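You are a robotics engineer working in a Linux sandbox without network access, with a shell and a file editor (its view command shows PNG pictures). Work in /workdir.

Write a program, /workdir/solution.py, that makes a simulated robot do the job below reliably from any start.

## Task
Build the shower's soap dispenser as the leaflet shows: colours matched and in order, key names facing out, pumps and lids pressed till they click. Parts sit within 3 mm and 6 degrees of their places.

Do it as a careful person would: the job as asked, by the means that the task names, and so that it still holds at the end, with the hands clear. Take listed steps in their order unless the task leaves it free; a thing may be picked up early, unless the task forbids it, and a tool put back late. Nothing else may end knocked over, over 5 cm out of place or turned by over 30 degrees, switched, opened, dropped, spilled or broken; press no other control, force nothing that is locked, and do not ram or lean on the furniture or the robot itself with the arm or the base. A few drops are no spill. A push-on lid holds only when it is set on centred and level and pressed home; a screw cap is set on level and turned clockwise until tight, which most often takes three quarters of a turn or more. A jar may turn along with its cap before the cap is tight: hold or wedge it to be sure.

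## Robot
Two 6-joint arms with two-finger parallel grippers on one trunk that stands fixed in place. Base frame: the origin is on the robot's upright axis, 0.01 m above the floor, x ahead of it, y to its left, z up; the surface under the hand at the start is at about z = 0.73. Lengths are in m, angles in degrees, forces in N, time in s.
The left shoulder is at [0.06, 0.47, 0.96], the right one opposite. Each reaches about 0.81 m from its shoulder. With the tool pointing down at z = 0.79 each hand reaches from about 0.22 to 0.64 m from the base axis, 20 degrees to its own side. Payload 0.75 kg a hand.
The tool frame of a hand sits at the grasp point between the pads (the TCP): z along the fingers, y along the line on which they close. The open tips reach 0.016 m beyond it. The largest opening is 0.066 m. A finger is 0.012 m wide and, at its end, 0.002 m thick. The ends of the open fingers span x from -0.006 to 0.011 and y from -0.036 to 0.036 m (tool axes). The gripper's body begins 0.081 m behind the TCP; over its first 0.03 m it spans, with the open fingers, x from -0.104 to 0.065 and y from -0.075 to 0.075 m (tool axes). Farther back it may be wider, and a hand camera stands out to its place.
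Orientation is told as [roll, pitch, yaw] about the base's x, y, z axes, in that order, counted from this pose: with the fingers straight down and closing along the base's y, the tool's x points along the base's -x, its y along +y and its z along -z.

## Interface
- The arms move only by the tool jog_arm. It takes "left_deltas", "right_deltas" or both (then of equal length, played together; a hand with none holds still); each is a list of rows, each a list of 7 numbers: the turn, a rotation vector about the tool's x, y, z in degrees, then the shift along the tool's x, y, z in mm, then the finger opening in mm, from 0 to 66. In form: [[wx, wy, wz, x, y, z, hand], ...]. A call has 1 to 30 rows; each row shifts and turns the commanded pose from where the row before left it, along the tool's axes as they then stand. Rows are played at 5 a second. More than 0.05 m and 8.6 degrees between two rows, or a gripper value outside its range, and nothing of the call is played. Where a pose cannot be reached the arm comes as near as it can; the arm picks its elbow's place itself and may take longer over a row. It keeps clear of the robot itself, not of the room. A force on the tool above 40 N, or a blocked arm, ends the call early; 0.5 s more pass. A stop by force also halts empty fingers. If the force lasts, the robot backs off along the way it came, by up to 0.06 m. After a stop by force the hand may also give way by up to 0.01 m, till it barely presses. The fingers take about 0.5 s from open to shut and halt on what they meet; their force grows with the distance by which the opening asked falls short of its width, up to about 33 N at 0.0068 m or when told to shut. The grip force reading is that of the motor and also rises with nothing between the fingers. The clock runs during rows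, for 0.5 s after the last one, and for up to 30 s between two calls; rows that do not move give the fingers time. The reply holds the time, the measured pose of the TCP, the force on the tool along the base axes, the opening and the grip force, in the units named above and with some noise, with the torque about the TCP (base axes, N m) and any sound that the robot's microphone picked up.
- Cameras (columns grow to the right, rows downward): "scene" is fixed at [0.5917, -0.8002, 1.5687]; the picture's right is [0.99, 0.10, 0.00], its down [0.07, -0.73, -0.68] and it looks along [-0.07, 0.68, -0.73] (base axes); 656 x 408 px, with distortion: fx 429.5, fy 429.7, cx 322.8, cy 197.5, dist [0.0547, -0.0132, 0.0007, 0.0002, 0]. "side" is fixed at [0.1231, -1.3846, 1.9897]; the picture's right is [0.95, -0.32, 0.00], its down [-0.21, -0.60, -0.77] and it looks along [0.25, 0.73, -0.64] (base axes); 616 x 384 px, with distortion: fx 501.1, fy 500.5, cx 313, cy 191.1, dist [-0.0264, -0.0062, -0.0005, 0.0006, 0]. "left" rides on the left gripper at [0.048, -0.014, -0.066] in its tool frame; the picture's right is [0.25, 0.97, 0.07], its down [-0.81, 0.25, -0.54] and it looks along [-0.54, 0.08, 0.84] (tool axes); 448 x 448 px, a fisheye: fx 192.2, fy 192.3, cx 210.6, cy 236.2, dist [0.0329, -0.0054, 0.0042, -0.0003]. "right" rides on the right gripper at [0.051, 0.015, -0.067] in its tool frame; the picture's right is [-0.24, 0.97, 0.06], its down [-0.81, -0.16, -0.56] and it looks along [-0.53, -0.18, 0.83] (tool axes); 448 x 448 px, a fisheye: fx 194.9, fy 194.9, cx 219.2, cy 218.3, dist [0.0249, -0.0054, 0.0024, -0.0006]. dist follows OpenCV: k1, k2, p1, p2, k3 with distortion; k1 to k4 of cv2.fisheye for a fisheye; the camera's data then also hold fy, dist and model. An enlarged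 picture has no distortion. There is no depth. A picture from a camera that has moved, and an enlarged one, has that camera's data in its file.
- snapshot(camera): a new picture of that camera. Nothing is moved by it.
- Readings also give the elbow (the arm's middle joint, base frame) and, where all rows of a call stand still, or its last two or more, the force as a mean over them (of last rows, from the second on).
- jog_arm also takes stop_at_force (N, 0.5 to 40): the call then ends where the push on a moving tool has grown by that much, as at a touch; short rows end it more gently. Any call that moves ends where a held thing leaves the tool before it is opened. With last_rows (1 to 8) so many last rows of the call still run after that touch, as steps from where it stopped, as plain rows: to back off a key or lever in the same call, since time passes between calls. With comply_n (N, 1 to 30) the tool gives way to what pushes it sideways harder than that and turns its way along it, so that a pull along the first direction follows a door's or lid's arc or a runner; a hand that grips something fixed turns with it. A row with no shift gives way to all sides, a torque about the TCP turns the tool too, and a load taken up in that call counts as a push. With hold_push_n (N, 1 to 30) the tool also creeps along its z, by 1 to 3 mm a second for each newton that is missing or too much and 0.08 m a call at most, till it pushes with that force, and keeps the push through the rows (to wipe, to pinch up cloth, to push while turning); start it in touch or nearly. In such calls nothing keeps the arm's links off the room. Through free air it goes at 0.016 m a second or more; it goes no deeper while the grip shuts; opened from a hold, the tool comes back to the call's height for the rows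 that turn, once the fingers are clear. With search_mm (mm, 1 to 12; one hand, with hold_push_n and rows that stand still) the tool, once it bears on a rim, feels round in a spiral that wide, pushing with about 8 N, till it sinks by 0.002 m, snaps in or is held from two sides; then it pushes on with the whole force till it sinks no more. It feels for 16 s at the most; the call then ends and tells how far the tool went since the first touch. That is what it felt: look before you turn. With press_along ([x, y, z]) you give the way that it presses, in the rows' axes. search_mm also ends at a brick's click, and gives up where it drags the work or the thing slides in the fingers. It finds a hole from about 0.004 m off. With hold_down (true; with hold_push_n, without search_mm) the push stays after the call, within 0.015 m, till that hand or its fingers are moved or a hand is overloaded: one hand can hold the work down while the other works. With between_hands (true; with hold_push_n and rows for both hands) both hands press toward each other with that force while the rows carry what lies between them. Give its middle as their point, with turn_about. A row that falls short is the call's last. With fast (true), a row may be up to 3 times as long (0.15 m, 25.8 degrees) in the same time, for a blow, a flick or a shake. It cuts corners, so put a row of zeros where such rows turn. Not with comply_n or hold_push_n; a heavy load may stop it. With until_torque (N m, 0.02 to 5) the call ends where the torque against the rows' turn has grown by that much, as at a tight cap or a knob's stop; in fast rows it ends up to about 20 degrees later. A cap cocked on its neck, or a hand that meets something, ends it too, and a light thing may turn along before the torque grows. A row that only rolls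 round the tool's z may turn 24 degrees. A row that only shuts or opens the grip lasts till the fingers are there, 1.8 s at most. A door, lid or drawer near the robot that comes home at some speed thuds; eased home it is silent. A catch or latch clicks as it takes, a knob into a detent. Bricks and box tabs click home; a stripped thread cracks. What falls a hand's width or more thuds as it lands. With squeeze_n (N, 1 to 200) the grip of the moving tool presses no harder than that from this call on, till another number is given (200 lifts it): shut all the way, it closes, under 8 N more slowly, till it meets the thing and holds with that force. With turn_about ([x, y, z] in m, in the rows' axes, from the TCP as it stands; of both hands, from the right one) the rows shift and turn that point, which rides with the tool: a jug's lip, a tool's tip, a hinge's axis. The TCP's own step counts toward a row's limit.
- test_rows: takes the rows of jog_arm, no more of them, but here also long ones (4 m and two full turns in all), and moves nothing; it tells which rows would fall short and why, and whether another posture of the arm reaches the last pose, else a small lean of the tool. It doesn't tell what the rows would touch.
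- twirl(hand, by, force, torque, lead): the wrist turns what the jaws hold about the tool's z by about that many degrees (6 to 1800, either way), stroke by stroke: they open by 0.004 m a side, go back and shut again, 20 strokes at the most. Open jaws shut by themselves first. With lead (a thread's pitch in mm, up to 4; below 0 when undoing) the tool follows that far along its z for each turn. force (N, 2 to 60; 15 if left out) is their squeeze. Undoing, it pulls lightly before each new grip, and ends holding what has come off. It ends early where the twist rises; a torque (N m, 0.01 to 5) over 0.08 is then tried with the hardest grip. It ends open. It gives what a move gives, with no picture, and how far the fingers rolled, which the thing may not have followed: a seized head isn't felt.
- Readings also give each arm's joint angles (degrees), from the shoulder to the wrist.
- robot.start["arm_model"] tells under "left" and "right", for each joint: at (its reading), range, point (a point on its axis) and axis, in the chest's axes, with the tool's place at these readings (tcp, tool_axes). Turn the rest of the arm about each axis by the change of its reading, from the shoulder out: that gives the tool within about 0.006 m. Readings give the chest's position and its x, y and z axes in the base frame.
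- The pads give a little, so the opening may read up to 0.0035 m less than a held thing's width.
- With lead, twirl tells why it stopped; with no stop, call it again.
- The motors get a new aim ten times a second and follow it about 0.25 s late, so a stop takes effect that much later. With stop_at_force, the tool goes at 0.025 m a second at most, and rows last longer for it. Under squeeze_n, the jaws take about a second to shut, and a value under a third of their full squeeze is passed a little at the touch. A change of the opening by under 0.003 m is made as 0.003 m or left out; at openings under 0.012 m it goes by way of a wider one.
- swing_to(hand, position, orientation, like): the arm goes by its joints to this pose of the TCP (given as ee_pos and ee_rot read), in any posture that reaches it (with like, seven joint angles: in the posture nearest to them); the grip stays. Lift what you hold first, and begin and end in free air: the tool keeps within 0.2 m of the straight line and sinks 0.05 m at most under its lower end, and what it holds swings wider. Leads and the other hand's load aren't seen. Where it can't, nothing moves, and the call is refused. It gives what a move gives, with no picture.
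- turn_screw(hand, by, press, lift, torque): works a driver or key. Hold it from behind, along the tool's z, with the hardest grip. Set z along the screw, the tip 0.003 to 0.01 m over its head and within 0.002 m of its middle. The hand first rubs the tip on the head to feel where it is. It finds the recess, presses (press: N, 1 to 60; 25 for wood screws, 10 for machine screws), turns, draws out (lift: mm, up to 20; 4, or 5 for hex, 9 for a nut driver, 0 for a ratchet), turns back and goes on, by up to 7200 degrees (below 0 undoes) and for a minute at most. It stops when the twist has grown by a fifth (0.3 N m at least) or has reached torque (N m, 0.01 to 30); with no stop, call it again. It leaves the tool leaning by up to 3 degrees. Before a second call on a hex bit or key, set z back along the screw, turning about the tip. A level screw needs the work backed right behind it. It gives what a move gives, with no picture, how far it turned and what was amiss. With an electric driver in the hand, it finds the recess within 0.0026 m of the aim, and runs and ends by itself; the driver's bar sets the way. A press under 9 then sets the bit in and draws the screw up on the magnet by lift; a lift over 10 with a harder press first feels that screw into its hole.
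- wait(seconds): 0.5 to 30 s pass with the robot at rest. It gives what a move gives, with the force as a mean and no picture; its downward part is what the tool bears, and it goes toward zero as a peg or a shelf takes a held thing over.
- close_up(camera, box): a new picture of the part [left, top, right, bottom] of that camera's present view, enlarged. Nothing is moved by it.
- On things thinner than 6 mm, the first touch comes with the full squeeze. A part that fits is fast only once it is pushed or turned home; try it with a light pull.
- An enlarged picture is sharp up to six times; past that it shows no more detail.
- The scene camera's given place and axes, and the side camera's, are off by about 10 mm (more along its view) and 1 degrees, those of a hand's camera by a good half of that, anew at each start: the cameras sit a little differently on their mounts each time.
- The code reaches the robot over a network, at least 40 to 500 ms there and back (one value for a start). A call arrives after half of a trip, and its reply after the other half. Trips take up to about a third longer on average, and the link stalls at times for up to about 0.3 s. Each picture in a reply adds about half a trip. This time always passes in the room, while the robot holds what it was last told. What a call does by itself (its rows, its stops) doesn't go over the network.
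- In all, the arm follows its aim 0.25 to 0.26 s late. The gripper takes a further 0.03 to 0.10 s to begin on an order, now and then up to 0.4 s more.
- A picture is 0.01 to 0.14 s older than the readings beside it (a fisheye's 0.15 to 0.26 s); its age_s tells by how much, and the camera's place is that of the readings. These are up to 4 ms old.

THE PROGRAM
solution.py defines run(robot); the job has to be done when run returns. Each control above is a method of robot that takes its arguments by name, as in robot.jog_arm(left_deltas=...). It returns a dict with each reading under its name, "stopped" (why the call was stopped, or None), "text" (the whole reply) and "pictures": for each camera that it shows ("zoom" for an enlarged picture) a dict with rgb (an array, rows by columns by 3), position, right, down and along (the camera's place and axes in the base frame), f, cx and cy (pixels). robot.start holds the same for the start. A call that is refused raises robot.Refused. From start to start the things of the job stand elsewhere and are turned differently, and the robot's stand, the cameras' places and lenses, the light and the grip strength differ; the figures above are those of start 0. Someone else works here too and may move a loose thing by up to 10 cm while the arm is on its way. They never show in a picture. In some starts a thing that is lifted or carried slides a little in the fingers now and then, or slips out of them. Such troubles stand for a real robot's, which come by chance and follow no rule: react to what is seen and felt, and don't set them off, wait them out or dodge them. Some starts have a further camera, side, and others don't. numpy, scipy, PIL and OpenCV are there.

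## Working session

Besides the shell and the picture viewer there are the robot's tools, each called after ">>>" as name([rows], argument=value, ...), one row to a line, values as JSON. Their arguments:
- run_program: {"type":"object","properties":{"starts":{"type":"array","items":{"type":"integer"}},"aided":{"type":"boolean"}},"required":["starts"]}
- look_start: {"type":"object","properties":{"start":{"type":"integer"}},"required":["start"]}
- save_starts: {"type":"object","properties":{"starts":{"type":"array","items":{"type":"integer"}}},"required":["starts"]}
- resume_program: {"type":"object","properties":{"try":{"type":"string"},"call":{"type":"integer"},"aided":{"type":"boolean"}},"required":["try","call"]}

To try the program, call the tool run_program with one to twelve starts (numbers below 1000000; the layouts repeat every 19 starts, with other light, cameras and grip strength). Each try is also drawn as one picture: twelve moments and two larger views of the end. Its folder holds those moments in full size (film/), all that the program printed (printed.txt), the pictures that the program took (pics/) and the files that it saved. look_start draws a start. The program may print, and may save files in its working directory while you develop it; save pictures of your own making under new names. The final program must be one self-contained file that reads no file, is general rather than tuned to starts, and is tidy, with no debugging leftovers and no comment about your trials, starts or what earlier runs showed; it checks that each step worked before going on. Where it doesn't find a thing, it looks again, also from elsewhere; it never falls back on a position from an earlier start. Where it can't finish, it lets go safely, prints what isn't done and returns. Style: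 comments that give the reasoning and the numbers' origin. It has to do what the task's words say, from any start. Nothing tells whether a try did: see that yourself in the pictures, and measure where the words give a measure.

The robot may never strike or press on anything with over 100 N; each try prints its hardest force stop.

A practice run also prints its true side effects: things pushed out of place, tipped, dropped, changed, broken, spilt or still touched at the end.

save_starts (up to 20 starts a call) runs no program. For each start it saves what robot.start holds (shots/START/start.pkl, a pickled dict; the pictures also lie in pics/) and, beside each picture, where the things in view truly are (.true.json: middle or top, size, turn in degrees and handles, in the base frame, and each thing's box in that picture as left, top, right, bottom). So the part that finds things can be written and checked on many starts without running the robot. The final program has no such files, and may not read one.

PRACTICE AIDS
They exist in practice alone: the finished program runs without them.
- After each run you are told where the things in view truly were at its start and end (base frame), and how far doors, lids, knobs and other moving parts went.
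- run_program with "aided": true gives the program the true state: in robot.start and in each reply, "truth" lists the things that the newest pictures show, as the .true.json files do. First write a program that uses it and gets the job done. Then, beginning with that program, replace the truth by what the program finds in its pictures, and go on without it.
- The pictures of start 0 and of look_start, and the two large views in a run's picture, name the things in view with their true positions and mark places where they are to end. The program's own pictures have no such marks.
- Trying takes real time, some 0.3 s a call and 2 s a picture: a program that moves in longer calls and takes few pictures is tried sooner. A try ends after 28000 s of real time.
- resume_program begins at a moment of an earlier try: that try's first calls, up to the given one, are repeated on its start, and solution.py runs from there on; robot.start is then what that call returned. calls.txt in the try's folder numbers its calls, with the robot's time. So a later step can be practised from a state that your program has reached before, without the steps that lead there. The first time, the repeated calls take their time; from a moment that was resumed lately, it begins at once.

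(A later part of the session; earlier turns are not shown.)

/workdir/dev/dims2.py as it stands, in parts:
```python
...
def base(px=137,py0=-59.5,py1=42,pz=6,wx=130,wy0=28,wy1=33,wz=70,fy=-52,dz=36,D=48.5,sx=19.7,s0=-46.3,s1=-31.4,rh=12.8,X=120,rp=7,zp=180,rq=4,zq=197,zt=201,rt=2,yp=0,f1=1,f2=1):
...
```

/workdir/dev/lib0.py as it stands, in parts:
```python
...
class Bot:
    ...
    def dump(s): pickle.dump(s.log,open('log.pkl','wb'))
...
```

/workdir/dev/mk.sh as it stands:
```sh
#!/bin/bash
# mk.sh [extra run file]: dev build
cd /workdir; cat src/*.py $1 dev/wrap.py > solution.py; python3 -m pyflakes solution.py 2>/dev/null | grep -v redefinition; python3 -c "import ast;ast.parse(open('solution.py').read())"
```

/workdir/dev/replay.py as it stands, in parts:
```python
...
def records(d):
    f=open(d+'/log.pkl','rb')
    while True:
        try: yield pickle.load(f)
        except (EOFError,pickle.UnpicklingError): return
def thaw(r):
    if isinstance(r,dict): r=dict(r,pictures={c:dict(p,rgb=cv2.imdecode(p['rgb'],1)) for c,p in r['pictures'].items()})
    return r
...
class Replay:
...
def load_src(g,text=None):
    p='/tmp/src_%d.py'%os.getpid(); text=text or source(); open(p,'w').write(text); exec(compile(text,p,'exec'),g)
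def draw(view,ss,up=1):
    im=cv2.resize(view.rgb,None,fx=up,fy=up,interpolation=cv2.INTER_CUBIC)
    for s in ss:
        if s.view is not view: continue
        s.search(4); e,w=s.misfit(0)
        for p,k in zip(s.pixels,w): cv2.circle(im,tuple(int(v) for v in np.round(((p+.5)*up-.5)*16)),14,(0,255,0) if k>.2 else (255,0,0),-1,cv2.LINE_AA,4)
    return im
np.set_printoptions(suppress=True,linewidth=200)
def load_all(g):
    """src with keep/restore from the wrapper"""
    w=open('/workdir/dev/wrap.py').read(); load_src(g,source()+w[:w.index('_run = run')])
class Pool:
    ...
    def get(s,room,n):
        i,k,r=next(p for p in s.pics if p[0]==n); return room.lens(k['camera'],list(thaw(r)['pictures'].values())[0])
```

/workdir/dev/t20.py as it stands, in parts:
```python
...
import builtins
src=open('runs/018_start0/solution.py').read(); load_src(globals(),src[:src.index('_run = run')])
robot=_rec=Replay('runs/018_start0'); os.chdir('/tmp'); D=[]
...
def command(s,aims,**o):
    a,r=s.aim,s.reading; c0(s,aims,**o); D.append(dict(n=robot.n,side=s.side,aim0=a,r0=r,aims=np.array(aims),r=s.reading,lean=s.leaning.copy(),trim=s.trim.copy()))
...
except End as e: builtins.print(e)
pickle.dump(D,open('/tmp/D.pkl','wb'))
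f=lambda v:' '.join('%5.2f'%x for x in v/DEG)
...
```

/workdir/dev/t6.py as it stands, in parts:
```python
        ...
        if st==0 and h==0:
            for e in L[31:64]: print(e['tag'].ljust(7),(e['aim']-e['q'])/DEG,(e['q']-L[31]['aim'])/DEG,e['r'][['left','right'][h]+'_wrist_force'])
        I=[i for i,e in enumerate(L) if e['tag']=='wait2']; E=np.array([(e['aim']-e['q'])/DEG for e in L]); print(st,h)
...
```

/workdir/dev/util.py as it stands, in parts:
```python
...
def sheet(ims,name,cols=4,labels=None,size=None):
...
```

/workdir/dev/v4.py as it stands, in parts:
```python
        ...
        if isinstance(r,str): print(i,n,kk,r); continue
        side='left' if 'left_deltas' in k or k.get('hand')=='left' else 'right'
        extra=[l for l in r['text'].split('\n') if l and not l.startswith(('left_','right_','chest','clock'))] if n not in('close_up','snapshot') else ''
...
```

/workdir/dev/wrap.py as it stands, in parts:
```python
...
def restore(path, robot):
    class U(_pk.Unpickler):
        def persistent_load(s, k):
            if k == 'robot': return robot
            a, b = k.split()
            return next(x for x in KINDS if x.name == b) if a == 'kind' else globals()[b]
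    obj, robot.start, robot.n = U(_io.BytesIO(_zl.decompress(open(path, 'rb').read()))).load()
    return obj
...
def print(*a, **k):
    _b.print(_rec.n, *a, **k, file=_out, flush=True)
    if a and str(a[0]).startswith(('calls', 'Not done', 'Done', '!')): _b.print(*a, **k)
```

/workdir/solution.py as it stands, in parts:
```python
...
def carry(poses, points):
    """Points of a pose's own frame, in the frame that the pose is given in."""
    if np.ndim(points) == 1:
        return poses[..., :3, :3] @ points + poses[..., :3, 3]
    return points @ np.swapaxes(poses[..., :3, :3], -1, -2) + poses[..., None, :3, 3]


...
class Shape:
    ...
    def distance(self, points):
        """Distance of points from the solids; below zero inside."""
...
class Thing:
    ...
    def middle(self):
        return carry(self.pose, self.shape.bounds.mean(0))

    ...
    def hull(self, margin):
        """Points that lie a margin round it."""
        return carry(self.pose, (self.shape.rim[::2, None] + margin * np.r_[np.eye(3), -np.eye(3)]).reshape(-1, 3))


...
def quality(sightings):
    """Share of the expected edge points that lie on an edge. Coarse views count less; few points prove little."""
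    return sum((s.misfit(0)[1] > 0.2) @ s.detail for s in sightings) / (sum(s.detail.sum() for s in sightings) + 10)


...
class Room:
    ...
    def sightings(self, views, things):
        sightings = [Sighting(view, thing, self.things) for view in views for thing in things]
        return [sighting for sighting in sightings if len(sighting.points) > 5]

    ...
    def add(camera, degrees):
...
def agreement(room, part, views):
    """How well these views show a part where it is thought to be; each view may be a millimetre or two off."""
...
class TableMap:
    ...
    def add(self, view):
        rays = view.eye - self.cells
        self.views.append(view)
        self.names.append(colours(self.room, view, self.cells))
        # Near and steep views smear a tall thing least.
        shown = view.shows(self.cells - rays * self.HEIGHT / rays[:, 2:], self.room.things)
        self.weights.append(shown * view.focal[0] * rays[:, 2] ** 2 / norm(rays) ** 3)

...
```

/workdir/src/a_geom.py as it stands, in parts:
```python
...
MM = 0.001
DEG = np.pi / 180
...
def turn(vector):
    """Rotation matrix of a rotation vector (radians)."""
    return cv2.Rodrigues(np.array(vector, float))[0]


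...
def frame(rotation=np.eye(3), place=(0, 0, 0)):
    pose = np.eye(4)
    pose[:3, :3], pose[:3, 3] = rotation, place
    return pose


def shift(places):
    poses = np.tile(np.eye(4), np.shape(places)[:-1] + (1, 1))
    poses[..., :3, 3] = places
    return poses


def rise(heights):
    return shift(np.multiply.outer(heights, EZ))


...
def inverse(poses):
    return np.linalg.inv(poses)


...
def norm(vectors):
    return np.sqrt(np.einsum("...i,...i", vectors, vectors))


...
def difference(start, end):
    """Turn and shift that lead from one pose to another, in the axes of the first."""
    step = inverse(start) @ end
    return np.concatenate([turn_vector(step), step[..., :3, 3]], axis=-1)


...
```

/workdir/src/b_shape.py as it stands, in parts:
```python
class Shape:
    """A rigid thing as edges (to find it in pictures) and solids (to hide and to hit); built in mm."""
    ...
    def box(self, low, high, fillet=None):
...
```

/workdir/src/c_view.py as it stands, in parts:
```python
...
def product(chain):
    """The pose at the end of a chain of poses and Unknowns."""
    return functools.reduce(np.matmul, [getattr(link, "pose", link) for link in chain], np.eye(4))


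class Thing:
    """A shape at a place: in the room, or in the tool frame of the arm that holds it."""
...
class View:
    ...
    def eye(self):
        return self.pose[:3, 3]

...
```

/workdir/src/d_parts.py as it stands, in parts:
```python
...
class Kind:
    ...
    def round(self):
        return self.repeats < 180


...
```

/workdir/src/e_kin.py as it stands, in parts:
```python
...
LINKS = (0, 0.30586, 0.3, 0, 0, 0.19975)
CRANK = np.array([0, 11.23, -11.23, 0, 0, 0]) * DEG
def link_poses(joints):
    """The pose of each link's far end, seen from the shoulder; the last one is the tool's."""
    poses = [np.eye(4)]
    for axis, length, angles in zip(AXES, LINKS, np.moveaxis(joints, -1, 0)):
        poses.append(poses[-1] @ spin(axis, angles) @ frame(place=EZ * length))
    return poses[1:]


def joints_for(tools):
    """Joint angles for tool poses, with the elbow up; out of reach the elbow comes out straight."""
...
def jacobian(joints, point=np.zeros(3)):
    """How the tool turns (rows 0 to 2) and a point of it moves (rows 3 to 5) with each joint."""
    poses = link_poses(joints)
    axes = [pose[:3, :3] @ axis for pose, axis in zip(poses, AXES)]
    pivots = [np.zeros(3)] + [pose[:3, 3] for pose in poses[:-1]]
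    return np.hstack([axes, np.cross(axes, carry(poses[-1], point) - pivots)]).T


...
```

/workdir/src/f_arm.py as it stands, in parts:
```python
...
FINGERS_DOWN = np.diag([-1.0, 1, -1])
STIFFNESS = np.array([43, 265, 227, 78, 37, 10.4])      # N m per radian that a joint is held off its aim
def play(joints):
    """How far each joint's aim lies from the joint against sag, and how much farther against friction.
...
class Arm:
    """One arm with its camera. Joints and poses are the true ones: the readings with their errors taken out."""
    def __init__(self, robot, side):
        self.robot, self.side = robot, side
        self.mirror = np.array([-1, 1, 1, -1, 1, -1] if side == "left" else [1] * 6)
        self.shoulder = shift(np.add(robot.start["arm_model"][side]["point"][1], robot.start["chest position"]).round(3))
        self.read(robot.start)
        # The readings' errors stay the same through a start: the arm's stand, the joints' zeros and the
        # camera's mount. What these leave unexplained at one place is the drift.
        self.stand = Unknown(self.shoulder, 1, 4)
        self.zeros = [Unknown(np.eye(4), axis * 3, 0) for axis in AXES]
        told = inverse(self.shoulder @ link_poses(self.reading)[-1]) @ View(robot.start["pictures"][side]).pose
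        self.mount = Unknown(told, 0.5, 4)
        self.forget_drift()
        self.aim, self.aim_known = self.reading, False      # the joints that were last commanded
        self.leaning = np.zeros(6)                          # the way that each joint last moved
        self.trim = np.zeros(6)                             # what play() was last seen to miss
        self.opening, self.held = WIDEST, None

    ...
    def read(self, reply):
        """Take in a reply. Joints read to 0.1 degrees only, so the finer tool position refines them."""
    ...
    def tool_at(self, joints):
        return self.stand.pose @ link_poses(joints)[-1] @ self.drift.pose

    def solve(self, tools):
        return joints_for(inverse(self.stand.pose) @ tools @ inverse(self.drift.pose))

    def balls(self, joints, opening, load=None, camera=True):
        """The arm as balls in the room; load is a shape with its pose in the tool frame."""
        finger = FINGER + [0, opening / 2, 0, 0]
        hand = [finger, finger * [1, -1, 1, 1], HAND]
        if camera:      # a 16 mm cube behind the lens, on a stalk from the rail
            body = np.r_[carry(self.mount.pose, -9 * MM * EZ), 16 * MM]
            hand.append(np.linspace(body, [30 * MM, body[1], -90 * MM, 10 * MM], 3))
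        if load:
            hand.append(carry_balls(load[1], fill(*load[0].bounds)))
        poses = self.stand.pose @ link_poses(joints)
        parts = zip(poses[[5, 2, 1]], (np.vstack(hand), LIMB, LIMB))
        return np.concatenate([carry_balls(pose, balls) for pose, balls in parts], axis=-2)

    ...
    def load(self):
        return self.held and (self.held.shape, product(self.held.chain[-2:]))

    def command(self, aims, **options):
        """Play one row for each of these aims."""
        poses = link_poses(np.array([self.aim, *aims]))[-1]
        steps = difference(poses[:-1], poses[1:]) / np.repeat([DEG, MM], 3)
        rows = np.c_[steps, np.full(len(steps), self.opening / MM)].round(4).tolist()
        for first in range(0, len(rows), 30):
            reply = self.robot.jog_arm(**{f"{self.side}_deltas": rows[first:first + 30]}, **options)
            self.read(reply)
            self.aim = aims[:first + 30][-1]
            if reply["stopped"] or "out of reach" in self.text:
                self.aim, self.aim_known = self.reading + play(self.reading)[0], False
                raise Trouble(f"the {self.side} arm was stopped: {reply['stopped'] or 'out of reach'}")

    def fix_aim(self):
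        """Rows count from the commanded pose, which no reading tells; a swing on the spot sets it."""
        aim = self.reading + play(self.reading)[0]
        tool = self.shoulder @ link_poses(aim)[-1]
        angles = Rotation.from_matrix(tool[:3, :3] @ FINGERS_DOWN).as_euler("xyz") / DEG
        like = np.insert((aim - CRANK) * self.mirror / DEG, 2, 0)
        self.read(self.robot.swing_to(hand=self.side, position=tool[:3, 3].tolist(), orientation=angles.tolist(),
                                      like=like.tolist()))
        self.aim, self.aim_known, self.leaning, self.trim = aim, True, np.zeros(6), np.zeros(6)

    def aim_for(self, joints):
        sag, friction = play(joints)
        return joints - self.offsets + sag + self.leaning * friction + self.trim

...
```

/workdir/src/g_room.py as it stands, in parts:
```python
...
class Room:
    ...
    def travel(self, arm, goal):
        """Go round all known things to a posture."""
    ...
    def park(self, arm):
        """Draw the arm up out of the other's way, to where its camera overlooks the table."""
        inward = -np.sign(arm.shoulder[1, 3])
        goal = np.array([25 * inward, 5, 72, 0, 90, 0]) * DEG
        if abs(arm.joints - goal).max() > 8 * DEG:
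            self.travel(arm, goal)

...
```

```bash
cd /workdir && cat > dev/t21.py <<'EOF'
from replay import *
load_src(globals())
D=pickle.load(open('/tmp/D.pkl','rb')); R={i+127:r for i,(n,k,r) in enumerate(records('runs/018_start0')) if n=='jog_arm'}
f=lambda v:' '.join('%5.2f'%x for x in v/DEG); U=np.repeat([DEG,MM],3)
g=lambda v:' '.join('%5.2f'%x for x in v/U)
A=[]
for d in D:
    r=R[d['n']]; W=np.r_[r[d['side']+'_torque'],r[d['side']+'_wrist_force']]
    off=-jacobian(d['r']).T@W/STIFFNESS
    true=d['r']+play(d['r'])[0]+off
    P=link_poses(np.array([d['aim0'],d['aims'][-1],true]))[-1]
    e=difference(P[1],P[2]); st=difference(P[0],P[1])
    if d.get('free'): A.append(np.r_[e/U,off/DEG*d['lean']])
    if 144<=d['n']<=157 or 242<=d['n']<=255: print(d['n'],'fric',f(off),'|step',g(st),'|IK err',g(e))
A=np.array(A); print(A.mean(0).round(2),A.std(0).round(2)); print(np.percentile(norm(A[:,:3]),[10,30,50,70,90,97]).round(2),np.percentile(norm(A[:,3:6]),[10,30,50,70,90,97]).round(2))
EOF
python3 dev/t21.py
```

```text
144 fric -0.55  0.08 -0.30  0.18 -1.48  0.24 |step  0.17 -0.74 -0.80  6.31  2.77 16.26 |IK err  2.22 -0.40  0.33 -2.26 -13.30 -7.94
145 fric  1.26 -0.25  0.25 -0.07  1.84 -0.15 |step  0.29 -0.44  0.06 -5.76 -3.46 -11.29 |IK err -3.47  0.58 -1.04 -0.42 23.69 10.60
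146 fric -1.84 -0.10 -0.49  0.20 -1.86  0.06 |step -0.15  0.73  0.47 10.30 -3.37  7.20 |IK err  3.35 -0.95  0.27 -2.74 -22.79 -12.93
147 fric  2.10 -0.34  0.19  0.02  1.89  0.02 |step  0.30 -0.71 -0.21 -11.88  4.53 -6.00 |IK err -3.50  0.43 -1.12 -1.61 25.54 10.91
148 fric  0.61 -0.44 -0.09  0.12  0.88  0.12 |step -0.46  0.21 -0.48 -1.10  3.07  0.12 |IK err -1.46  0.50 -0.30  2.88  7.02  4.02
149 fric -1.97  0.21 -0.16 -0.02 -1.54 -0.12 |step  0.59 -0.03  0.97  7.91 -7.42  6.41 |IK err  2.94 -0.13  0.98  4.84 -22.44 -11.60
152 fric  0.53  0.12 -0.07  0.03 -0.39 -0.12 |step -0.63  1.30 -0.39 11.19  9.42  4.94 |IK err  0.45 -0.71 -0.86 -9.02 -0.45 -3.72
153 fric -0.96  0.07 -0.30  0.19 -1.52  0.54 |step  0.22 -0.67 -0.08 -8.91 -3.13 -1.49 |IK err  2.63 -0.59  0.68  0.52 -17.06 -9.96
154 fric -0.42  0.09  0.04 -0.03 -0.26  0.29 |step  0.31  0.59  1.26  9.29 -2.55 -0.47 |IK err  0.80 -0.62 -0.50 -6.51 -4.68 -5.91
155 fric  0.76 -0.60 -0.08  0.11  1.08  0.05 |step  0.38 -1.33 -1.07 -19.07  1.92 -8.48 |IK err -1.59  0.07 -0.62 -0.63  9.43  3.55
156 fric  0.12 -0.30  0.12 -0.06  1.12 -0.14 |step  0.03  0.05 -0.13  2.19 -3.87 -2.40 |IK err -1.62  0.51 -0.19  4.26  9.13  4.96
157 fric -1.11  0.13 -0.30  0.09 -1.52 -0.25 |step -0.28  0.72  0.04 10.82 -1.57  8.25 |IK err  2.44 -0.65  0.04 -2.62 -12.97 -7.23
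242 fric  0.65 -0.13 -0.53 -0.02 -2.31 -0.36 |step  0.30  3.42  0.70  9.69 -6.03 31.63 |IK err -2.10 -2.89 -0.87 -8.67 13.57 -11.19
243 fric -0.86 -0.23 -0.61 -0.24 -2.30 -0.22 |step -0.00 -0.00 -0.00 -1.94  0.06  0.08 |IK err -1.59 -3.19  0.53 -16.75  0.06 -10.25
244 fric -0.75 -0.08  0.48 -0.02  2.59  0.17 |step -0.49 -0.87  0.11 -3.10 -1.14 -11.51 |IK err  2.10  3.09  0.81  9.64 -10.61  7.28
245 fric -0.31 -0.43 -0.30 -0.13 -0.30 -0.19 |step -0.30 -0.67  0.09 -5.74  2.10 -4.64 |IK err  0.06  0.33 -0.05  0.58 -0.60  3.21
246 fric -0.37  0.23  0.18  0.02  0.27  0.24 |step  1.26  1.94 -0.23 14.65 -4.85 20.82 |IK err -0.24 -0.31  0.63 -4.02 -0.98 -6.19
247 fric  0.51 -0.40 -0.27  0.05 -0.28  0.26 |step -1.18 -2.09  0.01 -12.26  9.02 -22.52 |IK err -0.06  0.41  0.26  2.26  1.38  3.58
250 fric  0.89 -0.07 -0.38 -0.02 -1.67 -0.62 |step  0.95  2.02 -1.23 16.37 -2.43 22.14 |IK err -1.61 -2.42 -0.42 -11.04 10.60 -12.16
251 fric  1.07 -0.11 -0.56  0.07 -2.47  0.08 |step -0.41 -0.53  0.82 -8.89 -1.25 -5.55 |IK err -2.03 -2.97 -0.71 -8.95 17.52 -12.07
252 fric -0.11  0.02  0.58  0.09  2.72  0.16 |step -0.26 -1.02  0.31 -1.81 -2.27 -9.66 |IK err  2.18  3.72  0.16 13.64 -5.26  7.54
253 fric -0.13 -0.09 -0.23 -0.07 -0.91 -0.23 |step  0.25  1.00 -0.30  2.93  0.51 10.57 |IK err -0.85 -1.41  0.17 -6.68  3.65 -6.52
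254 fric -0.85 -0.01  0.51 -0.04  2.52 -0.02 |step -0.48 -0.87  0.11 -3.22 -1.65 -12.34 |IK err  2.07  3.09  0.79  8.57 -12.31  8.59
255 fric  0.57 -0.08 -0.53  0.01 -2.33  0.33 |step  0.40  0.45 -0.32  4.21  4.99 11.31 |IK err -1.78 -2.70  0.35 -11.87  7.80 -9.93
[-0.07 -0.23 -0.07 -1.85  0.87 -3.08  0.31  0.06  0.32 -0.04 -0.52  0.19] [1.82 1.93 0.54 7.96 9.63 7.67 0.76 0.19 0.21 0.12 1.65 0.21]
[0.72 1.54 2.51 3.22 3.93 4.68] [ 4.62  7.74 12.3  16.96 23.28 28.51]
```

```bash
cd /workdir && cat > dev/t22.py <<'EOF'
from replay import *
load_src(globals())
U=np.repeat([DEG,MM],3); out=[]
for d in sorted(glob.glob('runs/01[45]_*')):
    it=records(d); st=next(it)[2]
    class R: start=thaw(st)
    arms={s:Arm(R,s) for s in('left','right')}; P={}
    for n,k,r in it:
        if isinstance(r,str): break
        if n=='swing_to': P[k['hand']]=frame(Rotation.from_euler('xyz',np.array(k['orientation'])*DEG).as_matrix()@FINGERS_DOWN,k['position'])
        if n=='jog_arm':
            if 'out of reach' in r['text']: break
            s='left' if 'left_deltas' in k else 'right'; a=arms[s]; a.read(r); path=[]
            for row in k[s+'_deltas']:
                v=np.array(row[:6])*U; P[s]=P[s]@frame(turn(v[:3]),v[3:]); path.append(P[s])
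            if len(path)>6 and not np.any(row[:6]):
                q=joints_for(inverse(a.shoulder)@np.array(path)); mv=q[-1]-q[-6]; last=q[-1]-q[-3]
                if (np.sign(mv)==np.sign(last)).all() and abs(mv).min()>1.2*DEG:
                    sag,fr=play(a.reading); true=a.reading+sag+np.sign(mv)*fr
                    out.append((P[s],a.shoulder@link_poses(true)[-1],path[-3],true-q[-1],q[-1],last))
pickle.dump(out,open('/tmp/E.pkl','wb'))
C,T,B,dq,q,last=map(np.array,zip(*out)); print(len(C))
e=difference(C,T)/U; print('tool frame',e.mean(0).round(2),e.std(0).round(2),'joints',(dq/DEG).std(0).round(2))
eu=lambda X:Rotation.from_matrix(X[:,:3,:3]@FINGERS_DOWN).as_euler('xyz')/DEG
dp=(T-C)[:,:3,3]/MM; de=(eu(T)-eu(C)+180)%360-180
for stp in(.5,1,2):
    p=C[:,:3,3]/MM; print(stp,[np.corrcoef((np.round(p/stp)*stp-p)[:,i],dp[:,i])[0,1].round(2) for i in range(3)],[np.corrcoef((np.round(eu(C)/stp)*stp-eu(C))[:,i],de[:,i].clip(-1,1))[0,1].round(2) for i in range(3)])
print(np.percentile(norm(e[:,:3]),[5,25,50,75,95,100]).round(2),np.percentile(norm(e[:,3:]),[5,25,50,75,95,100]).round(2))
s=difference(B,C)/U; print([np.corrcoef(s[:,i],e[:,i])[0,1].round(2) for i in range(6)])
EOF
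python3 dev/t22.py | sed 's/np.float64//g'
```

```text
69
tool frame [ 0.03 -0.01 -0.01  0.03 -0.12 -0.95] [0.16 0.21 0.28 1.1  0.99 0.95] joints [0.18 0.29 0.52 0.3  0.36 0.32]
0.5 [(0.1), (-0.21), (0.18)] [(0.04), (0.37), (0.15)]
1 [(-0.02), (0.02), (-0.04)] [(-0.13), (-0.21), (-0.3)]
2 [(-0.09), (-0.1), (-0.29)] [(-0.08), (0.23), (-0.0)]
[0.14 0.23 0.32 0.46 0.66 0.8 ] [0.59 1.3  1.91 2.39 2.97 3.72]
[(0.01), (-0.47), (-0.7), (-0.04), (0.0), (-0.22)]
```

```bash
cd /workdir && cat > dev/t23.py <<'EOF'
from replay import *
load_src(globals())
D=pickle.load(open('/tmp/D.pkl','rb'))
import math
def fk(q):
    R=np.eye(3); p=np.zeros(3); ax=[]; pv=[]
    for a,l,t in zip((2,1,1,2,1,2),LINKS,q):
        c,s=math.cos(t),math.sin(t); ax.append(R[:,a]); pv.append(p)
        R=R@(np.array([[c,-s,0],[s,c,0],[0,0,1]]) if a==2 else np.array([[c,0,s],[0,1,0],[-s,0,c]])); p=p+l*R[:,2]
    ax=np.array(ax); d=p-np.array(pv)
    return R,p,np.vstack([ax.T,(ax[:,[1,2,0]]*d[:,[2,0,1]]-ax[:,[2,0,1]]*d[:,[1,2,0]]).T])
for d in D: d['T']=[fk(a)[:2] for a in d['aims'][-6:]]
def sim(w,lam,tp,tr,minit=0):
    st={}; E=[]; W=np.array([w]*3+[1]*3)
    for d in D:
        q=st.get(d['side'],d['aim0']) if len(d['aims'])<=6 else d['aims'][-7]; r=d['r0']; sag,fr=play(d['r'])
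        for a in d['aims'][:-6]: r=np.clip(r,a-sag-fr,a-sag+fr)
        for Rt,pt in d['T']:
            for it in range(40):
                R,p,J=fk(q); e=np.r_[cv2.Rodrigues(Rt@R.T)[0].ravel(),pt-p]
                if it>=minit and norm(e[:3])<tr and norm(e[3:])<tp: break
                J=J*W[:,None]; q=q+J.T@np.linalg.solve(J@J.T+lam**2*np.eye(6),e*W)
            r=np.clip(r,q-sag-fr,q-sag+fr)
        st[d['side']]=q
        if d.get('free'): E.append(r-d['r'])
    return np.array(E)/DEG
if __name__=='__main__':
    print('exact',sim(1,1e-4,1e-5,1e-5).std(0).round(3)); res=[]
    for w,lam,tp,tr in itertools.product((.15,.3,1),(.01,.03,.1),(.0005,.001,.002),(.005,.01,.02)):
        E=sim(w,lam,tp,tr); res.append((abs(E-np.median(E,0)).mean().round(3),w,lam,tp,tr,E.std(0).round(2)))
    for r in sorted(res,key=lambda r:r[0])[:6]: print(*r)
EOF
time python3 dev/t23.py
```

```text
exact [0.134 0.185 0.398 0.243 0.309 0.288]
0.195 0.15 0.01 0.001 0.01 [0.13 0.18 0.39 0.24 0.32 0.28]
0.195 0.15 0.01 0.001 0.02 [0.13 0.18 0.39 0.24 0.32 0.28]
0.195 0.3 0.01 0.001 0.01 [0.13 0.18 0.39 0.24 0.31 0.28]
0.195 0.3 0.01 0.001 0.02 [0.13 0.18 0.39 0.24 0.31 0.28]
0.195 1 0.01 0.001 0.01 [0.13 0.18 0.39 0.24 0.31 0.28]
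0.195 1 0.01 0.001 0.02 [0.13 0.18 0.39 0.24 0.31 0.28]
real	0m8.431s
user	0m8.296s
sys	0m0.028s
```

```bash
cd /workdir && cat > dev/x5.py <<'EOF'
def swing(self,aim):
    tool = self.shoulder @ link_poses(aim)[-1]
    angles = Rotation.from_matrix(tool[:3, :3] @ FINGERS_DOWN).as_euler("xyz") / DEG
    like = np.insert((aim - CRANK) * self.mirror / DEG, 2, 0)
    self.read(self.robot.swing_to(hand=self.side, position=tool[:3, 3].tolist(), orientation=angles.tolist(), like=like.tolist())); self.aim=aim
def run(robot):
    room=restore('/workdir/runs/015_start0/state_127.z',robot)
    room.fence=Thing(Shape().box((-800,-900,0),(-680,600,900)).box((-900,480,0),(900,600,900)),room.base.pose)
    L=[]
    for side,q in (('left',[-54.01,63.62,55.77,60.70,32.77,-86.01]),('right',[43.26,58.14,55.04,-11.49,52.86,33.95])):
        arm=room.arms[side]; home=rise(.03)@arm.tool_at(np.array(q)*DEG+arm.offsets); room.travel(arm,arm.solve(home))
        for mode in ('jog','swing','slow','still'):
            M=[];Q=[]
            for i in range(14 if mode!='still' else 4):
                t=shift(room.random.uniform(-.0015,.0015,3))@home@frame(turn(room.random.uniform(-.3,.3,3)*DEG)); g=arm.solve(t); r0=arm.reading; a0=arm.aim
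                arm.trim=np.zeros(6); arm.leaning=np.sign(g-arm.joints); aim=arm.aim_for(g)
                if mode=='jog': arm.command([aim]*2)
                elif mode=='slow': arm.command(list(np.linspace(arm.aim,aim,12)[1:])+[aim])
                elif mode=='still': t=arm.tool; g=arm.joints; arm.command([arm.aim]*3)
                else: swing(arm,aim)
                M.append((arm.tool-t)[:3,3]/MM); Q.append((arm.joints-g)/DEG); L.append((side,mode,a0,r0,arm.aim,arm.reading,g-arm.offsets,robot.clock))
            print('!',side,mode,np.mean(M,0).round(2),np.std(M,0).round(2),np.mean(Q,0).round(2),np.std(Q,0).round(2),robot.clock)
        room.park(arm)
    _pk.dump(L,open('L.pkl','wb'))
EOF
dev/mk.sh dev/x5.py
```

```text
(no output)
```

>>> resume_program(try="015_start0", call=127, aided=true)

```text
start 0: the program ran to its end; ended at 437 s after 98 calls; force stops 0; side effects: none; picture: runs/019_start0/film.png
truly, at the start (base frame, m): check valve middle [0.509, -0.376, 0.743], turned 137.0 degrees; green push key middle [0.731, -0.217, 0.749], turned -32.0 degrees; green soap tank middle [0.68, 0.129, 0.775], turned 11.0 degrees; filling strainer middle [0.661, -0.06, 0.749], turned -77.0 degrees; check valve middle [0.478, 0.133, 0.743], turned 5.0 degrees; orange push key middle [0.571, -0.405, 0.749], turned -166.0 degrees; orange soap tank middle [0.339, 0.461, 0.775], turned -77.0 degrees; filling strainer middle [0.518, 0.301, 0.749], turned 22.0 degrees; check valve middle [0.742, -0.31, 0.743], turned 40.0 degrees; purple push key middle [0.525, -0.251, 0.749], turned 19.0 degrees; purple soap tank middle [0.556, 0.178, 0.775], turned 2.0 degrees; filling strainer middle [0.748, -0.423, 0.749], turned -36.0 degrees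; lock bar middle [0.452, -0.091, 0.737], turned -72.0 degrees; soap pump middle [0.457, 0.234, 0.749], turned -122.0 degrees; green tank lid middle [0.34, 0.127, 0.745], turned -88.0 degrees; soap pump middle [0.667, -0.138, 0.749], turned 157.0 degrees
truly, at the end (base frame, m): check valve middle [0.509, -0.376, 0.743], turned 137.0 degrees; green push key middle [0.731, -0.217, 0.749], turned -32.0 degrees; green soap tank middle [0.68, 0.129, 0.775], turned 11.0 degrees; filling strainer middle [0.661, -0.06, 0.749], turned -77.0 degrees; check valve middle [0.478, 0.133, 0.743], turned 5.0 degrees; orange push key middle [0.571, -0.405, 0.749], turned -166.0 degrees; orange soap tank middle [0.339, 0.461, 0.775], turned -77.0 degrees; filling strainer middle [0.518, 0.301, 0.749], turned 22.0 degrees; check valve middle [0.742, -0.31, 0.743], turned 40.0 degrees; purple push key middle [0.525, -0.251, 0.749], turned 19.0 degrees; purple soap tank middle [0.556, 0.178, 0.775], turned 2.0 degrees; filling strainer middle [0.748, -0.423, 0.749], turned -36.0 degrees; lock bar middle [0.452, -0.091, 0.737], turned -72.0 degrees; soap pump middle [0.457, 0.234, 0.749], turned -122.0 degrees; green tank lid middle [0.34, 0.127, 0.745], turned -88.0 degrees; soap pump middle [0.667, -0.138, 0.749], turned 157.0 degrees
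! left jog [-0.19  0.71 -1.07] [0.52 0.92 1.16] [ 0.    0.04  0.1   0.05  0.07 -0.37] [0.06 0.12 0.22 0.42 0.21 0.43] 282.5
! left swing [ 0.25  0.44 -0.01] [0.64 0.83 0.88] [ 0.05  0.01 -0.1  -0.34  0.13  0.1 ] [0.06 0.08 0.14 0.24 0.1  0.34] 294.4
! left slow [-1.12 -0.26  0.16] [0.73 0.81 0.59] [-0.15 -0.08  0.16  0.32  0.13 -0.51] [0.09 0.08 0.2  0.33 0.14 0.34] 336.6
! left still [0. 0. 0.] [0. 0. 0.] [0. 0. 0. 0. 0. 0.] [0. 0. 0. 0. 0. 0.] 341.4
! right jog [0.58 0.67 0.64] [0.64 0.63 0.65] [ 0.01  0.16 -0.43  0.03  0.29  0.02] [0.05 0.14 0.28 0.19 0.23 0.19] 371.9
! right swing [-0.21  0.5   1.25] [0.57 0.68 0.69] [ 0.03 -0.07 -0.12  0.09  0.17 -0.04] [0.06 0.12 0.21 0.19 0.21 0.2 ] 383.9
! right slow [-0.19 -0.13  0.51] [0.82 1.21 1.41] [ 0.01 -0.06  0.01  0.    0.1   0.04] [0.09 0.13 0.29 0.16 0.21 0.14] 426.1
! right still [-0.   -0.   -0.02] [0.   0.   0.04] [-0.  0.  0.  0. -0.  0.] [0. 0. 0. 0. 0. 0.] 430.9
calls 225 wall 93 in calls 92 cpu 1 clock 437 MB 103
```

```bash
cd /workdir && cat > dev/t24.py <<'EOF'
from replay import *
load_src(globals())
L=pickle.load(open('runs/019_start0/L.pkl','rb'))
f=lambda v:' '.join('%5.2f'%x for x in v/DEG); U=np.repeat([DEG,MM],3)
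g=lambda v:' '.join('%5.2f'%x for x in v/U)
for side,mode,a0,r0,a,r,goal,t in L:
    if side=='right' and mode in('jog','swing'):
        sag,fr=play(r); lean=np.sign(goal-r0); true=r+sag+lean*fr
        print(mode[0],f(goal-r0),'|',f(r-r0),'|',f(a-r-sag),'|',g(difference(link_poses(a)[-1],link_poses(true)[-1])))
EOF
python3 dev/t24.py
```

```text
j  0.04 -0.41  1.32 -0.20 -1.26  0.25 |  0.02 -0.04  0.39 -0.10 -0.51  0.31 |  0.24 -1.21  1.44 -0.27 -0.91  0.14 |  0.09  0.18  0.23 -1.57  0.50 -0.55
j -0.06 -0.32  0.61  0.07 -0.33 -0.00 |  0.00 -0.03  0.03  0.01  0.02 -0.10 | -0.28 -1.12  1.08  0.23 -0.51 -0.10 |  0.07 -0.00 -0.14 -0.96  0.89  0.03
j  0.02 -0.94  1.53 -0.20 -0.75  0.04 | -0.01 -0.64  0.71 -0.00 -0.10 -0.00 |  0.25 -1.12  1.31 -0.36 -0.81  0.24 | -0.00  0.17  0.18 -1.46  0.55 -0.78
j -0.02  0.30 -0.09 -0.01 -0.37  0.21 | -0.00  0.45 -0.71 -0.03 -0.18  0.09 | -0.24  0.69  0.12 -0.15 -0.35  0.32 | -0.10 -0.27 -0.07 -2.40  1.06 -1.29
j  0.06 -0.07  0.62 -0.34  0.23  0.16 |  0.05  0.00  0.34 -0.47  0.57  0.23 |  0.24 -0.91  0.78 -0.04 -0.18  0.13 |  0.19  0.03  0.04 -0.64 -0.54 -0.53
j -0.11 -0.24  0.13  0.42 -0.09 -0.29 |  0.03 -0.25  0.07  0.38 -0.08 -0.10 | -0.36 -0.83  0.55  0.22 -0.18 -0.39 | -0.03 -0.06  0.05  0.21  1.26 -0.50
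j -0.08 -0.24  0.70 -0.17 -0.79 -0.06 | -0.02 -0.22  0.50 -0.20 -0.68 -0.07 | -0.28 -0.86  0.69 -0.14 -0.27 -0.19 | -0.02 -0.07 -0.06 -0.54  0.70 -0.72
j  0.17  0.83 -1.11 -0.09  0.84  0.51 |  0.09  0.90 -1.44 -0.20  1.15  0.54 |  0.30  0.77 -0.18 -0.07 -0.15  0.17 |  0.15 -0.01  0.09 -1.16 -0.87 -0.58
j -0.18 -0.21  0.12  0.75 -0.28 -1.18 | -0.16 -0.11  0.05  1.05 -0.27 -1.35 | -0.24 -0.94  0.57 -0.13 -0.17 -0.03 | -0.20  0.17 -0.03  0.64  0.99  0.59
j -0.07 -0.24  0.81 -0.72 -0.49  0.91 | -0.03 -0.02  0.37 -0.99 -0.19  1.07 | -0.26 -1.06  0.94  0.09 -0.46  0.03 |  0.23 -0.06  0.02 -0.95  0.03  0.06
j  0.18 -0.79  1.12  0.16 -0.51  0.07 |  0.14 -0.64  0.74  0.23 -0.34  0.11 |  0.26 -0.98  0.88  0.10 -0.32  0.16 | -0.05 -0.03  0.16 -1.15  0.22 -0.20
j  0.06  0.25 -0.40  0.20  0.17 -0.60 |  0.12  0.52 -1.06  0.21  0.64 -0.10 |  0.16  0.57  0.16  0.16 -0.31 -0.70 |  0.05  0.06  0.51 -0.97  0.99 -0.42
j -0.24 -0.44  1.05  0.18 -0.53 -0.73 | -0.27 -0.12  0.41  0.69 -0.12 -1.09 | -0.20 -1.16  1.13 -0.34 -0.57  0.15 | -0.28  0.29 -0.01 -0.40  1.46  0.22
j  0.03  0.11 -0.24 -0.93  0.20  0.98 |  0.01  0.00 -0.28 -1.08  0.16  0.97 |  0.24  0.95 -0.46 -0.02  0.19  0.21 |  0.02 -0.23 -0.04 -1.19 -0.32 -1.19
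s  0.06 -0.07  0.67  0.41 -0.77 -0.39 |  0.02 -0.17  0.77  0.52 -0.86 -0.48 |  0.26 -0.74  0.39  0.06 -0.07 -0.12 | -0.11 -0.02  0.01 -0.08 -0.13 -0.36
s -0.07 -0.43  0.64 -0.29 -0.35  0.34 | -0.01 -0.31  0.30 -0.02 -0.09  0.00 | -0.28 -0.95  0.83 -0.44 -0.43  0.54 | -0.16  0.15 -0.21  0.01  1.39 -0.44
s  0.14  0.35 -0.57 -0.21  0.42  0.21 |  0.19  0.15 -0.59 -0.51  0.59  0.45 |  0.17  1.04 -0.48  0.13 -0.01 -0.04 |  0.19 -0.19  0.07 -0.85 -0.42 -2.02
s  0.04 -0.11  0.67  0.12 -0.47  0.26 |  0.03 -0.09  0.48  0.53 -0.19  0.04 |  0.23 -0.86  0.69 -0.24 -0.44  0.42 | -0.20  0.28  0.04  0.42  0.76 -0.56
s -0.13 -0.02  0.51 -0.30 -0.47  0.16 | -0.03 -0.07  0.13 -0.33  0.01  0.08 | -0.32 -0.79  0.88 -0.14 -0.64  0.28 |  0.06  0.01 -0.12 -0.73  0.84 -2.24
s -0.03  0.85 -1.34  0.04  0.65 -0.10 | -0.06  0.69 -1.27  0.32  0.66 -0.27 | -0.18  1.01 -0.57 -0.10  0.14 -0.03 | -0.22  0.05  0.03 -0.06  0.28 -1.21
s  0.16 -0.52  1.26 -0.43 -1.08  0.37 |  0.12 -0.40  0.88 -0.46 -0.66  0.57 |  0.26 -0.96  0.87 -0.14 -0.58 -0.00 |  0.15  0.12  0.27 -0.64 -0.51 -0.40
s -0.27 -0.33  0.68  0.50 -0.34 -0.96 | -0.14 -0.33  0.48  0.55 -0.12 -0.99 | -0.36 -0.83  0.69  0.12 -0.38 -0.17 | -0.05  0.04 -0.11  0.13  1.41 -1.07
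s -0.16  0.75 -0.87  0.00 -0.09  0.34 | -0.08  0.62 -0.99  0.17  0.03  0.47 | -0.30  0.97 -0.39  0.01 -0.28  0.07 | -0.18 -0.03  0.18 -0.32  1.31 -1.77
s  0.15  0.33 -0.39 -0.71  0.49  0.04 |  0.13  0.23 -0.42 -0.95  0.67  0.41 |  0.24  0.94 -0.47  0.07 -0.02 -0.17 |  0.21 -0.07  0.28 -0.57 -0.96 -1.02
s -0.10 -0.81  1.39  0.32 -0.98 -0.45 |  0.01 -0.89  1.41  0.47 -0.89 -0.57 | -0.34 -0.75  0.48  0.02 -0.25 -0.08 | -0.12  0.09 -0.14  0.72  1.28 -0.84
s -0.13  0.32 -0.28  0.08 -0.07 -0.08 | -0.08 -0.02  0.04  0.33 -0.46 -0.23 | -0.28  1.18 -0.82 -0.08  0.24 -0.06 | -0.41 -0.24 -0.05 -0.24  1.42 -1.85
s -0.16  0.37 -0.49 -0.05  0.79  0.14 | -0.10  0.25 -0.63 -0.02  1.05  0.02 | -0.28  0.96 -0.36 -0.20 -0.10  0.32 | -0.01  0.00 -0.12 -0.34  0.52 -1.80
s  0.06  0.61 -0.49 -0.25 -0.03  0.45 |  0.01  0.65 -0.92 -0.11  0.32  0.21 |  0.27  0.81 -0.07 -0.31 -0.51  0.44 | -0.07  0.02 -0.05 -1.35  0.13 -1.46
```

```bash
cd /workdir && python3 - <<'EOF'
import json
for s in (0,19,38,57,1900,1,20,39,1901):
    T=json.load(open(f'shots/{s}/pics/000_scene.true.json'))['things']
    print(s,[(t['name'].replace('soap ','').replace('push ','')[:10],*t['centre'][:2],int(t['yaw'])) for t in T if t['name'] in('green push key','orange soap tank','lock bar','soap pump')])
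EOF
```

```text
0 [('green key', 0.731, -0.217, -32), ('orange tan', 0.339, 0.461, -77), ('lock bar', 0.452, -0.091, -72), ('pump', 0.457, 0.234, -122), ('pump', 0.667, -0.138, 157)]
19 [('green key', 0.731, -0.217, -32), ('orange tan', 0.339, 0.461, -77), ('lock bar', 0.452, -0.091, -72), ('pump', 0.457, 0.234, -122), ('pump', 0.667, -0.138, 157)]
38 [('green key', 0.731, -0.217, -32), ('orange tan', 0.339, 0.461, -77), ('lock bar', 0.452, -0.091, -72), ('pump', 0.457, 0.234, -122), ('pump', 0.667, -0.138, 157)]
57 [('green key', 0.732, -0.217, -32), ('orange tan', 0.339, 0.461, -77), ('lock bar', 0.452, -0.091, -72), ('pump', 0.457, 0.234, -122), ('pump', 0.667, -0.138, 157)]
1900 [('green key', 0.731, -0.217, -32), ('orange tan', 0.339, 0.461, -77), ('lock bar', 0.452, -0.091, -72), ('pump', 0.457, 0.234, -122), ('pump', 0.667, -0.138, 157)]
1 [('green key', 0.329, 0.534, -4), ('orange tan', 0.623, 0.353, 110), ('lock bar', 0.302, 0.304, 109), ('pump', 0.532, 0.027, 25), ('pump', 0.285, 0.667, -7)]
20 [('green key', 0.329, 0.534, -4), ('orange tan', 0.623, 0.353, 110), ('lock bar', 0.302, 0.304, 109), ('pump', 0.532, 0.027, 25), ('pump', 0.285, 0.667, -7)]
39 [('green key', 0.329, 0.534, -4), ('orange tan', 0.623, 0.353, 110), ('lock bar', 0.302, 0.304, 109), ('pump', 0.532, 0.027, 25), ('pump', 0.285, 0.667, -7)]
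1901 [('green key', 0.329, 0.534, -4), ('orange tan', 0.623, 0.353, 110), ('lock bar', 0.302, 0.304, 109), ('pump', 0.532, 0.027, 25), ('pump', 0.285, 0.667, -7)]
```

```bash
cd /workdir && cat >> dev/replay.py <<'EOF'
def load_run(g,d):
    """the run's own code, muted, and its replay"""
    src=open(f'/workdir/runs/{d}/solution.py').read(); load_src(g,src[:src.index('_run = run')])
    g['_rec']=r=Replay('/workdir/runs/'+d); os.chdir('/tmp'); g['show']=g['keep']=g['print']=lambda *a,**k:0
    return r
import builtins; P=builtins.print
EOF
cat > dev/t25.py <<'EOF'
from replay import *
ims=[];lab=[]
for d,ns in (('015_start2',(103,137)),('015_start7',(117,)),('015_start6',(114,)),('015_start4',(124,))):
    robot=load_run(globals(),d); r0=refine; seen=set()
    def refine(room,part,views):
        m=r0(room,part,views)
        if robot.n in ns and robot.n not in seen:
            seen.add(robot.n); h=part.hull(0)
            P(d,robot.n,part,m,round(agreement(room,part,views),2),part.middle.round(3),'table',round(room.table,4),(h[:,2].min()-room.table).round(4),[(str(t)[:12],g.round(4)) for t in room.things if (g:=t.shape.distance(carry(inverse(t.pose),h)).min())<.003],[(s.view.camera,round(quality([s]),2)) for s in room.sightings(views,[part])])
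            for v in views[:2]: ims.append(draw(v,room.sightings([v],[part]))); lab.append(robot.n)
        return m
    try: run(robot)
    except End as e: P(e)
os.chdir('/workdir'); sheet(ims,'pics/a1.png',4,lab,size=(440,330))
EOF
python3 dev/t25.py | sed 's/np.float64//g'
```

```text
Traceback (most recent call last):
  File "/workdir/dev/t25.py", line 12, in <module>
    try: run(robot)
         ~~~^^^^^^^
  File "/tmp/src_4288.py", line 1417, in run
    room,m=survey(robot)
           ~~~~~~^^^^^^^
  File "/tmp/src_4288.py", line 1414, in survey
    m.find_parts(False)
    ~~~~~~~~~~~~^^^^^^^
  File "/tmp/src_4288.py", line 1283, in find_parts
    part = self.identify(colour, votes, blobs.argmax(), tumbled)
  File "/tmp/src_4288.py", line 1265, in identify
    match = refine(room, part, views)
  File "/workdir/dev/t25.py", line 9, in refine
    P(d,robot.n,part,m,round(agreement(room,part,views),2),part.middle.round(3),'table',round(room.table,4),(h[:,2].min()-room.table).round(4),[(str(t)[:12],g.round(4)) for t in room.things if (g:=t.shape.distance(carry(inverse(t.pose),h)).min())<.003],[(s.view.camera,round(quality([s]),2)) for s in room.sightings(views,[part])])
                                                                                                                                                                                                                                                                                   ~~~~~~~^^^^^
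  File "/tmp/src_4288.py", line 499, in quality
    return sum((s.misfit(0)[1] > 0.2) @ s.detail for s in sightings) / (sum(s.detail.sum() for s in sightings) + 10)
           ~~~^^^^^^^^^^^^^^^^^^^^^^^^^^^^^^^^^^^^^^^^^^^^^^^^^^^^^^
  File "/tmp/src_4288.py", line 499, in <genexpr>
    return sum((s.misfit(0)[1] > 0.2) @ s.detail for s in sightings) / (sum(s.detail.sum() for s in sightings) + 10)
                ~~~~~~~~^^^
  File "/tmp/src_4288.py", line 455, in misfit
    errors = (moved * self.normals).sum(1)[:, None] - self.offsets
                                                      ^^^^^^^^^^^^
AttributeError: 'Sighting' object has no attribute 'offsets'
```

```bash
cd /workdir && sed -i 's/round(quality(\[s\]),2)/s.search(4) or round(quality([s]),2)/' dev/t25.py && sed -i "s/np.set_printoptions(suppress=True,linewidth=200)/np.set_printoptions(suppress=True,linewidth=200,legacy='1.25')/" dev/replay.py && python3 dev/t25.py 2>&1 | cut -c1-300
```

```text
015_start2 103 grey strainer 0.0 0.87 [ 0.527 -0.165  0.752] table 0.738 -0.0048 [] [('right', 0.83), ('scene', 0.81), ('right', 0.49), ('right', 0.68), ('right', 0.51)]
015_start2 137 blue valve 0.0 0.87 [ 0.29  -0.261  0.746] table 0.738 -0.005 [] [('scene', 0.85), ('right', 0.88), ('right', 0.25), ('right', 0.55), ('right', 0.58)]
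015_start7 117 orange tank 0.0 0.17 [0.528 0.582 0.777] table 0.7423 -0.0111 [] [('left', 0.19), ('side', 0.01), ('left', 0.15), ('left', 0.19), ('left', 0.07)]
015_start6 114 orange tank 0.33328651867655373 0.33 [0.616 0.038 0.779] table 0.7373 -0.0026 [] [('scene', 0.35), ('scene', 0.36), ('left', 0.11), ('left', 0.18)]
015_start4 124 blue valve 0.5449133035158521 0.54 [0.682 0.54  0.745] table 0.7306 0.0029 [] [('left', 0.76), ('side', 0.18), ('left', 0.47), ('left', 0.27), ('left', 0.51)]
```

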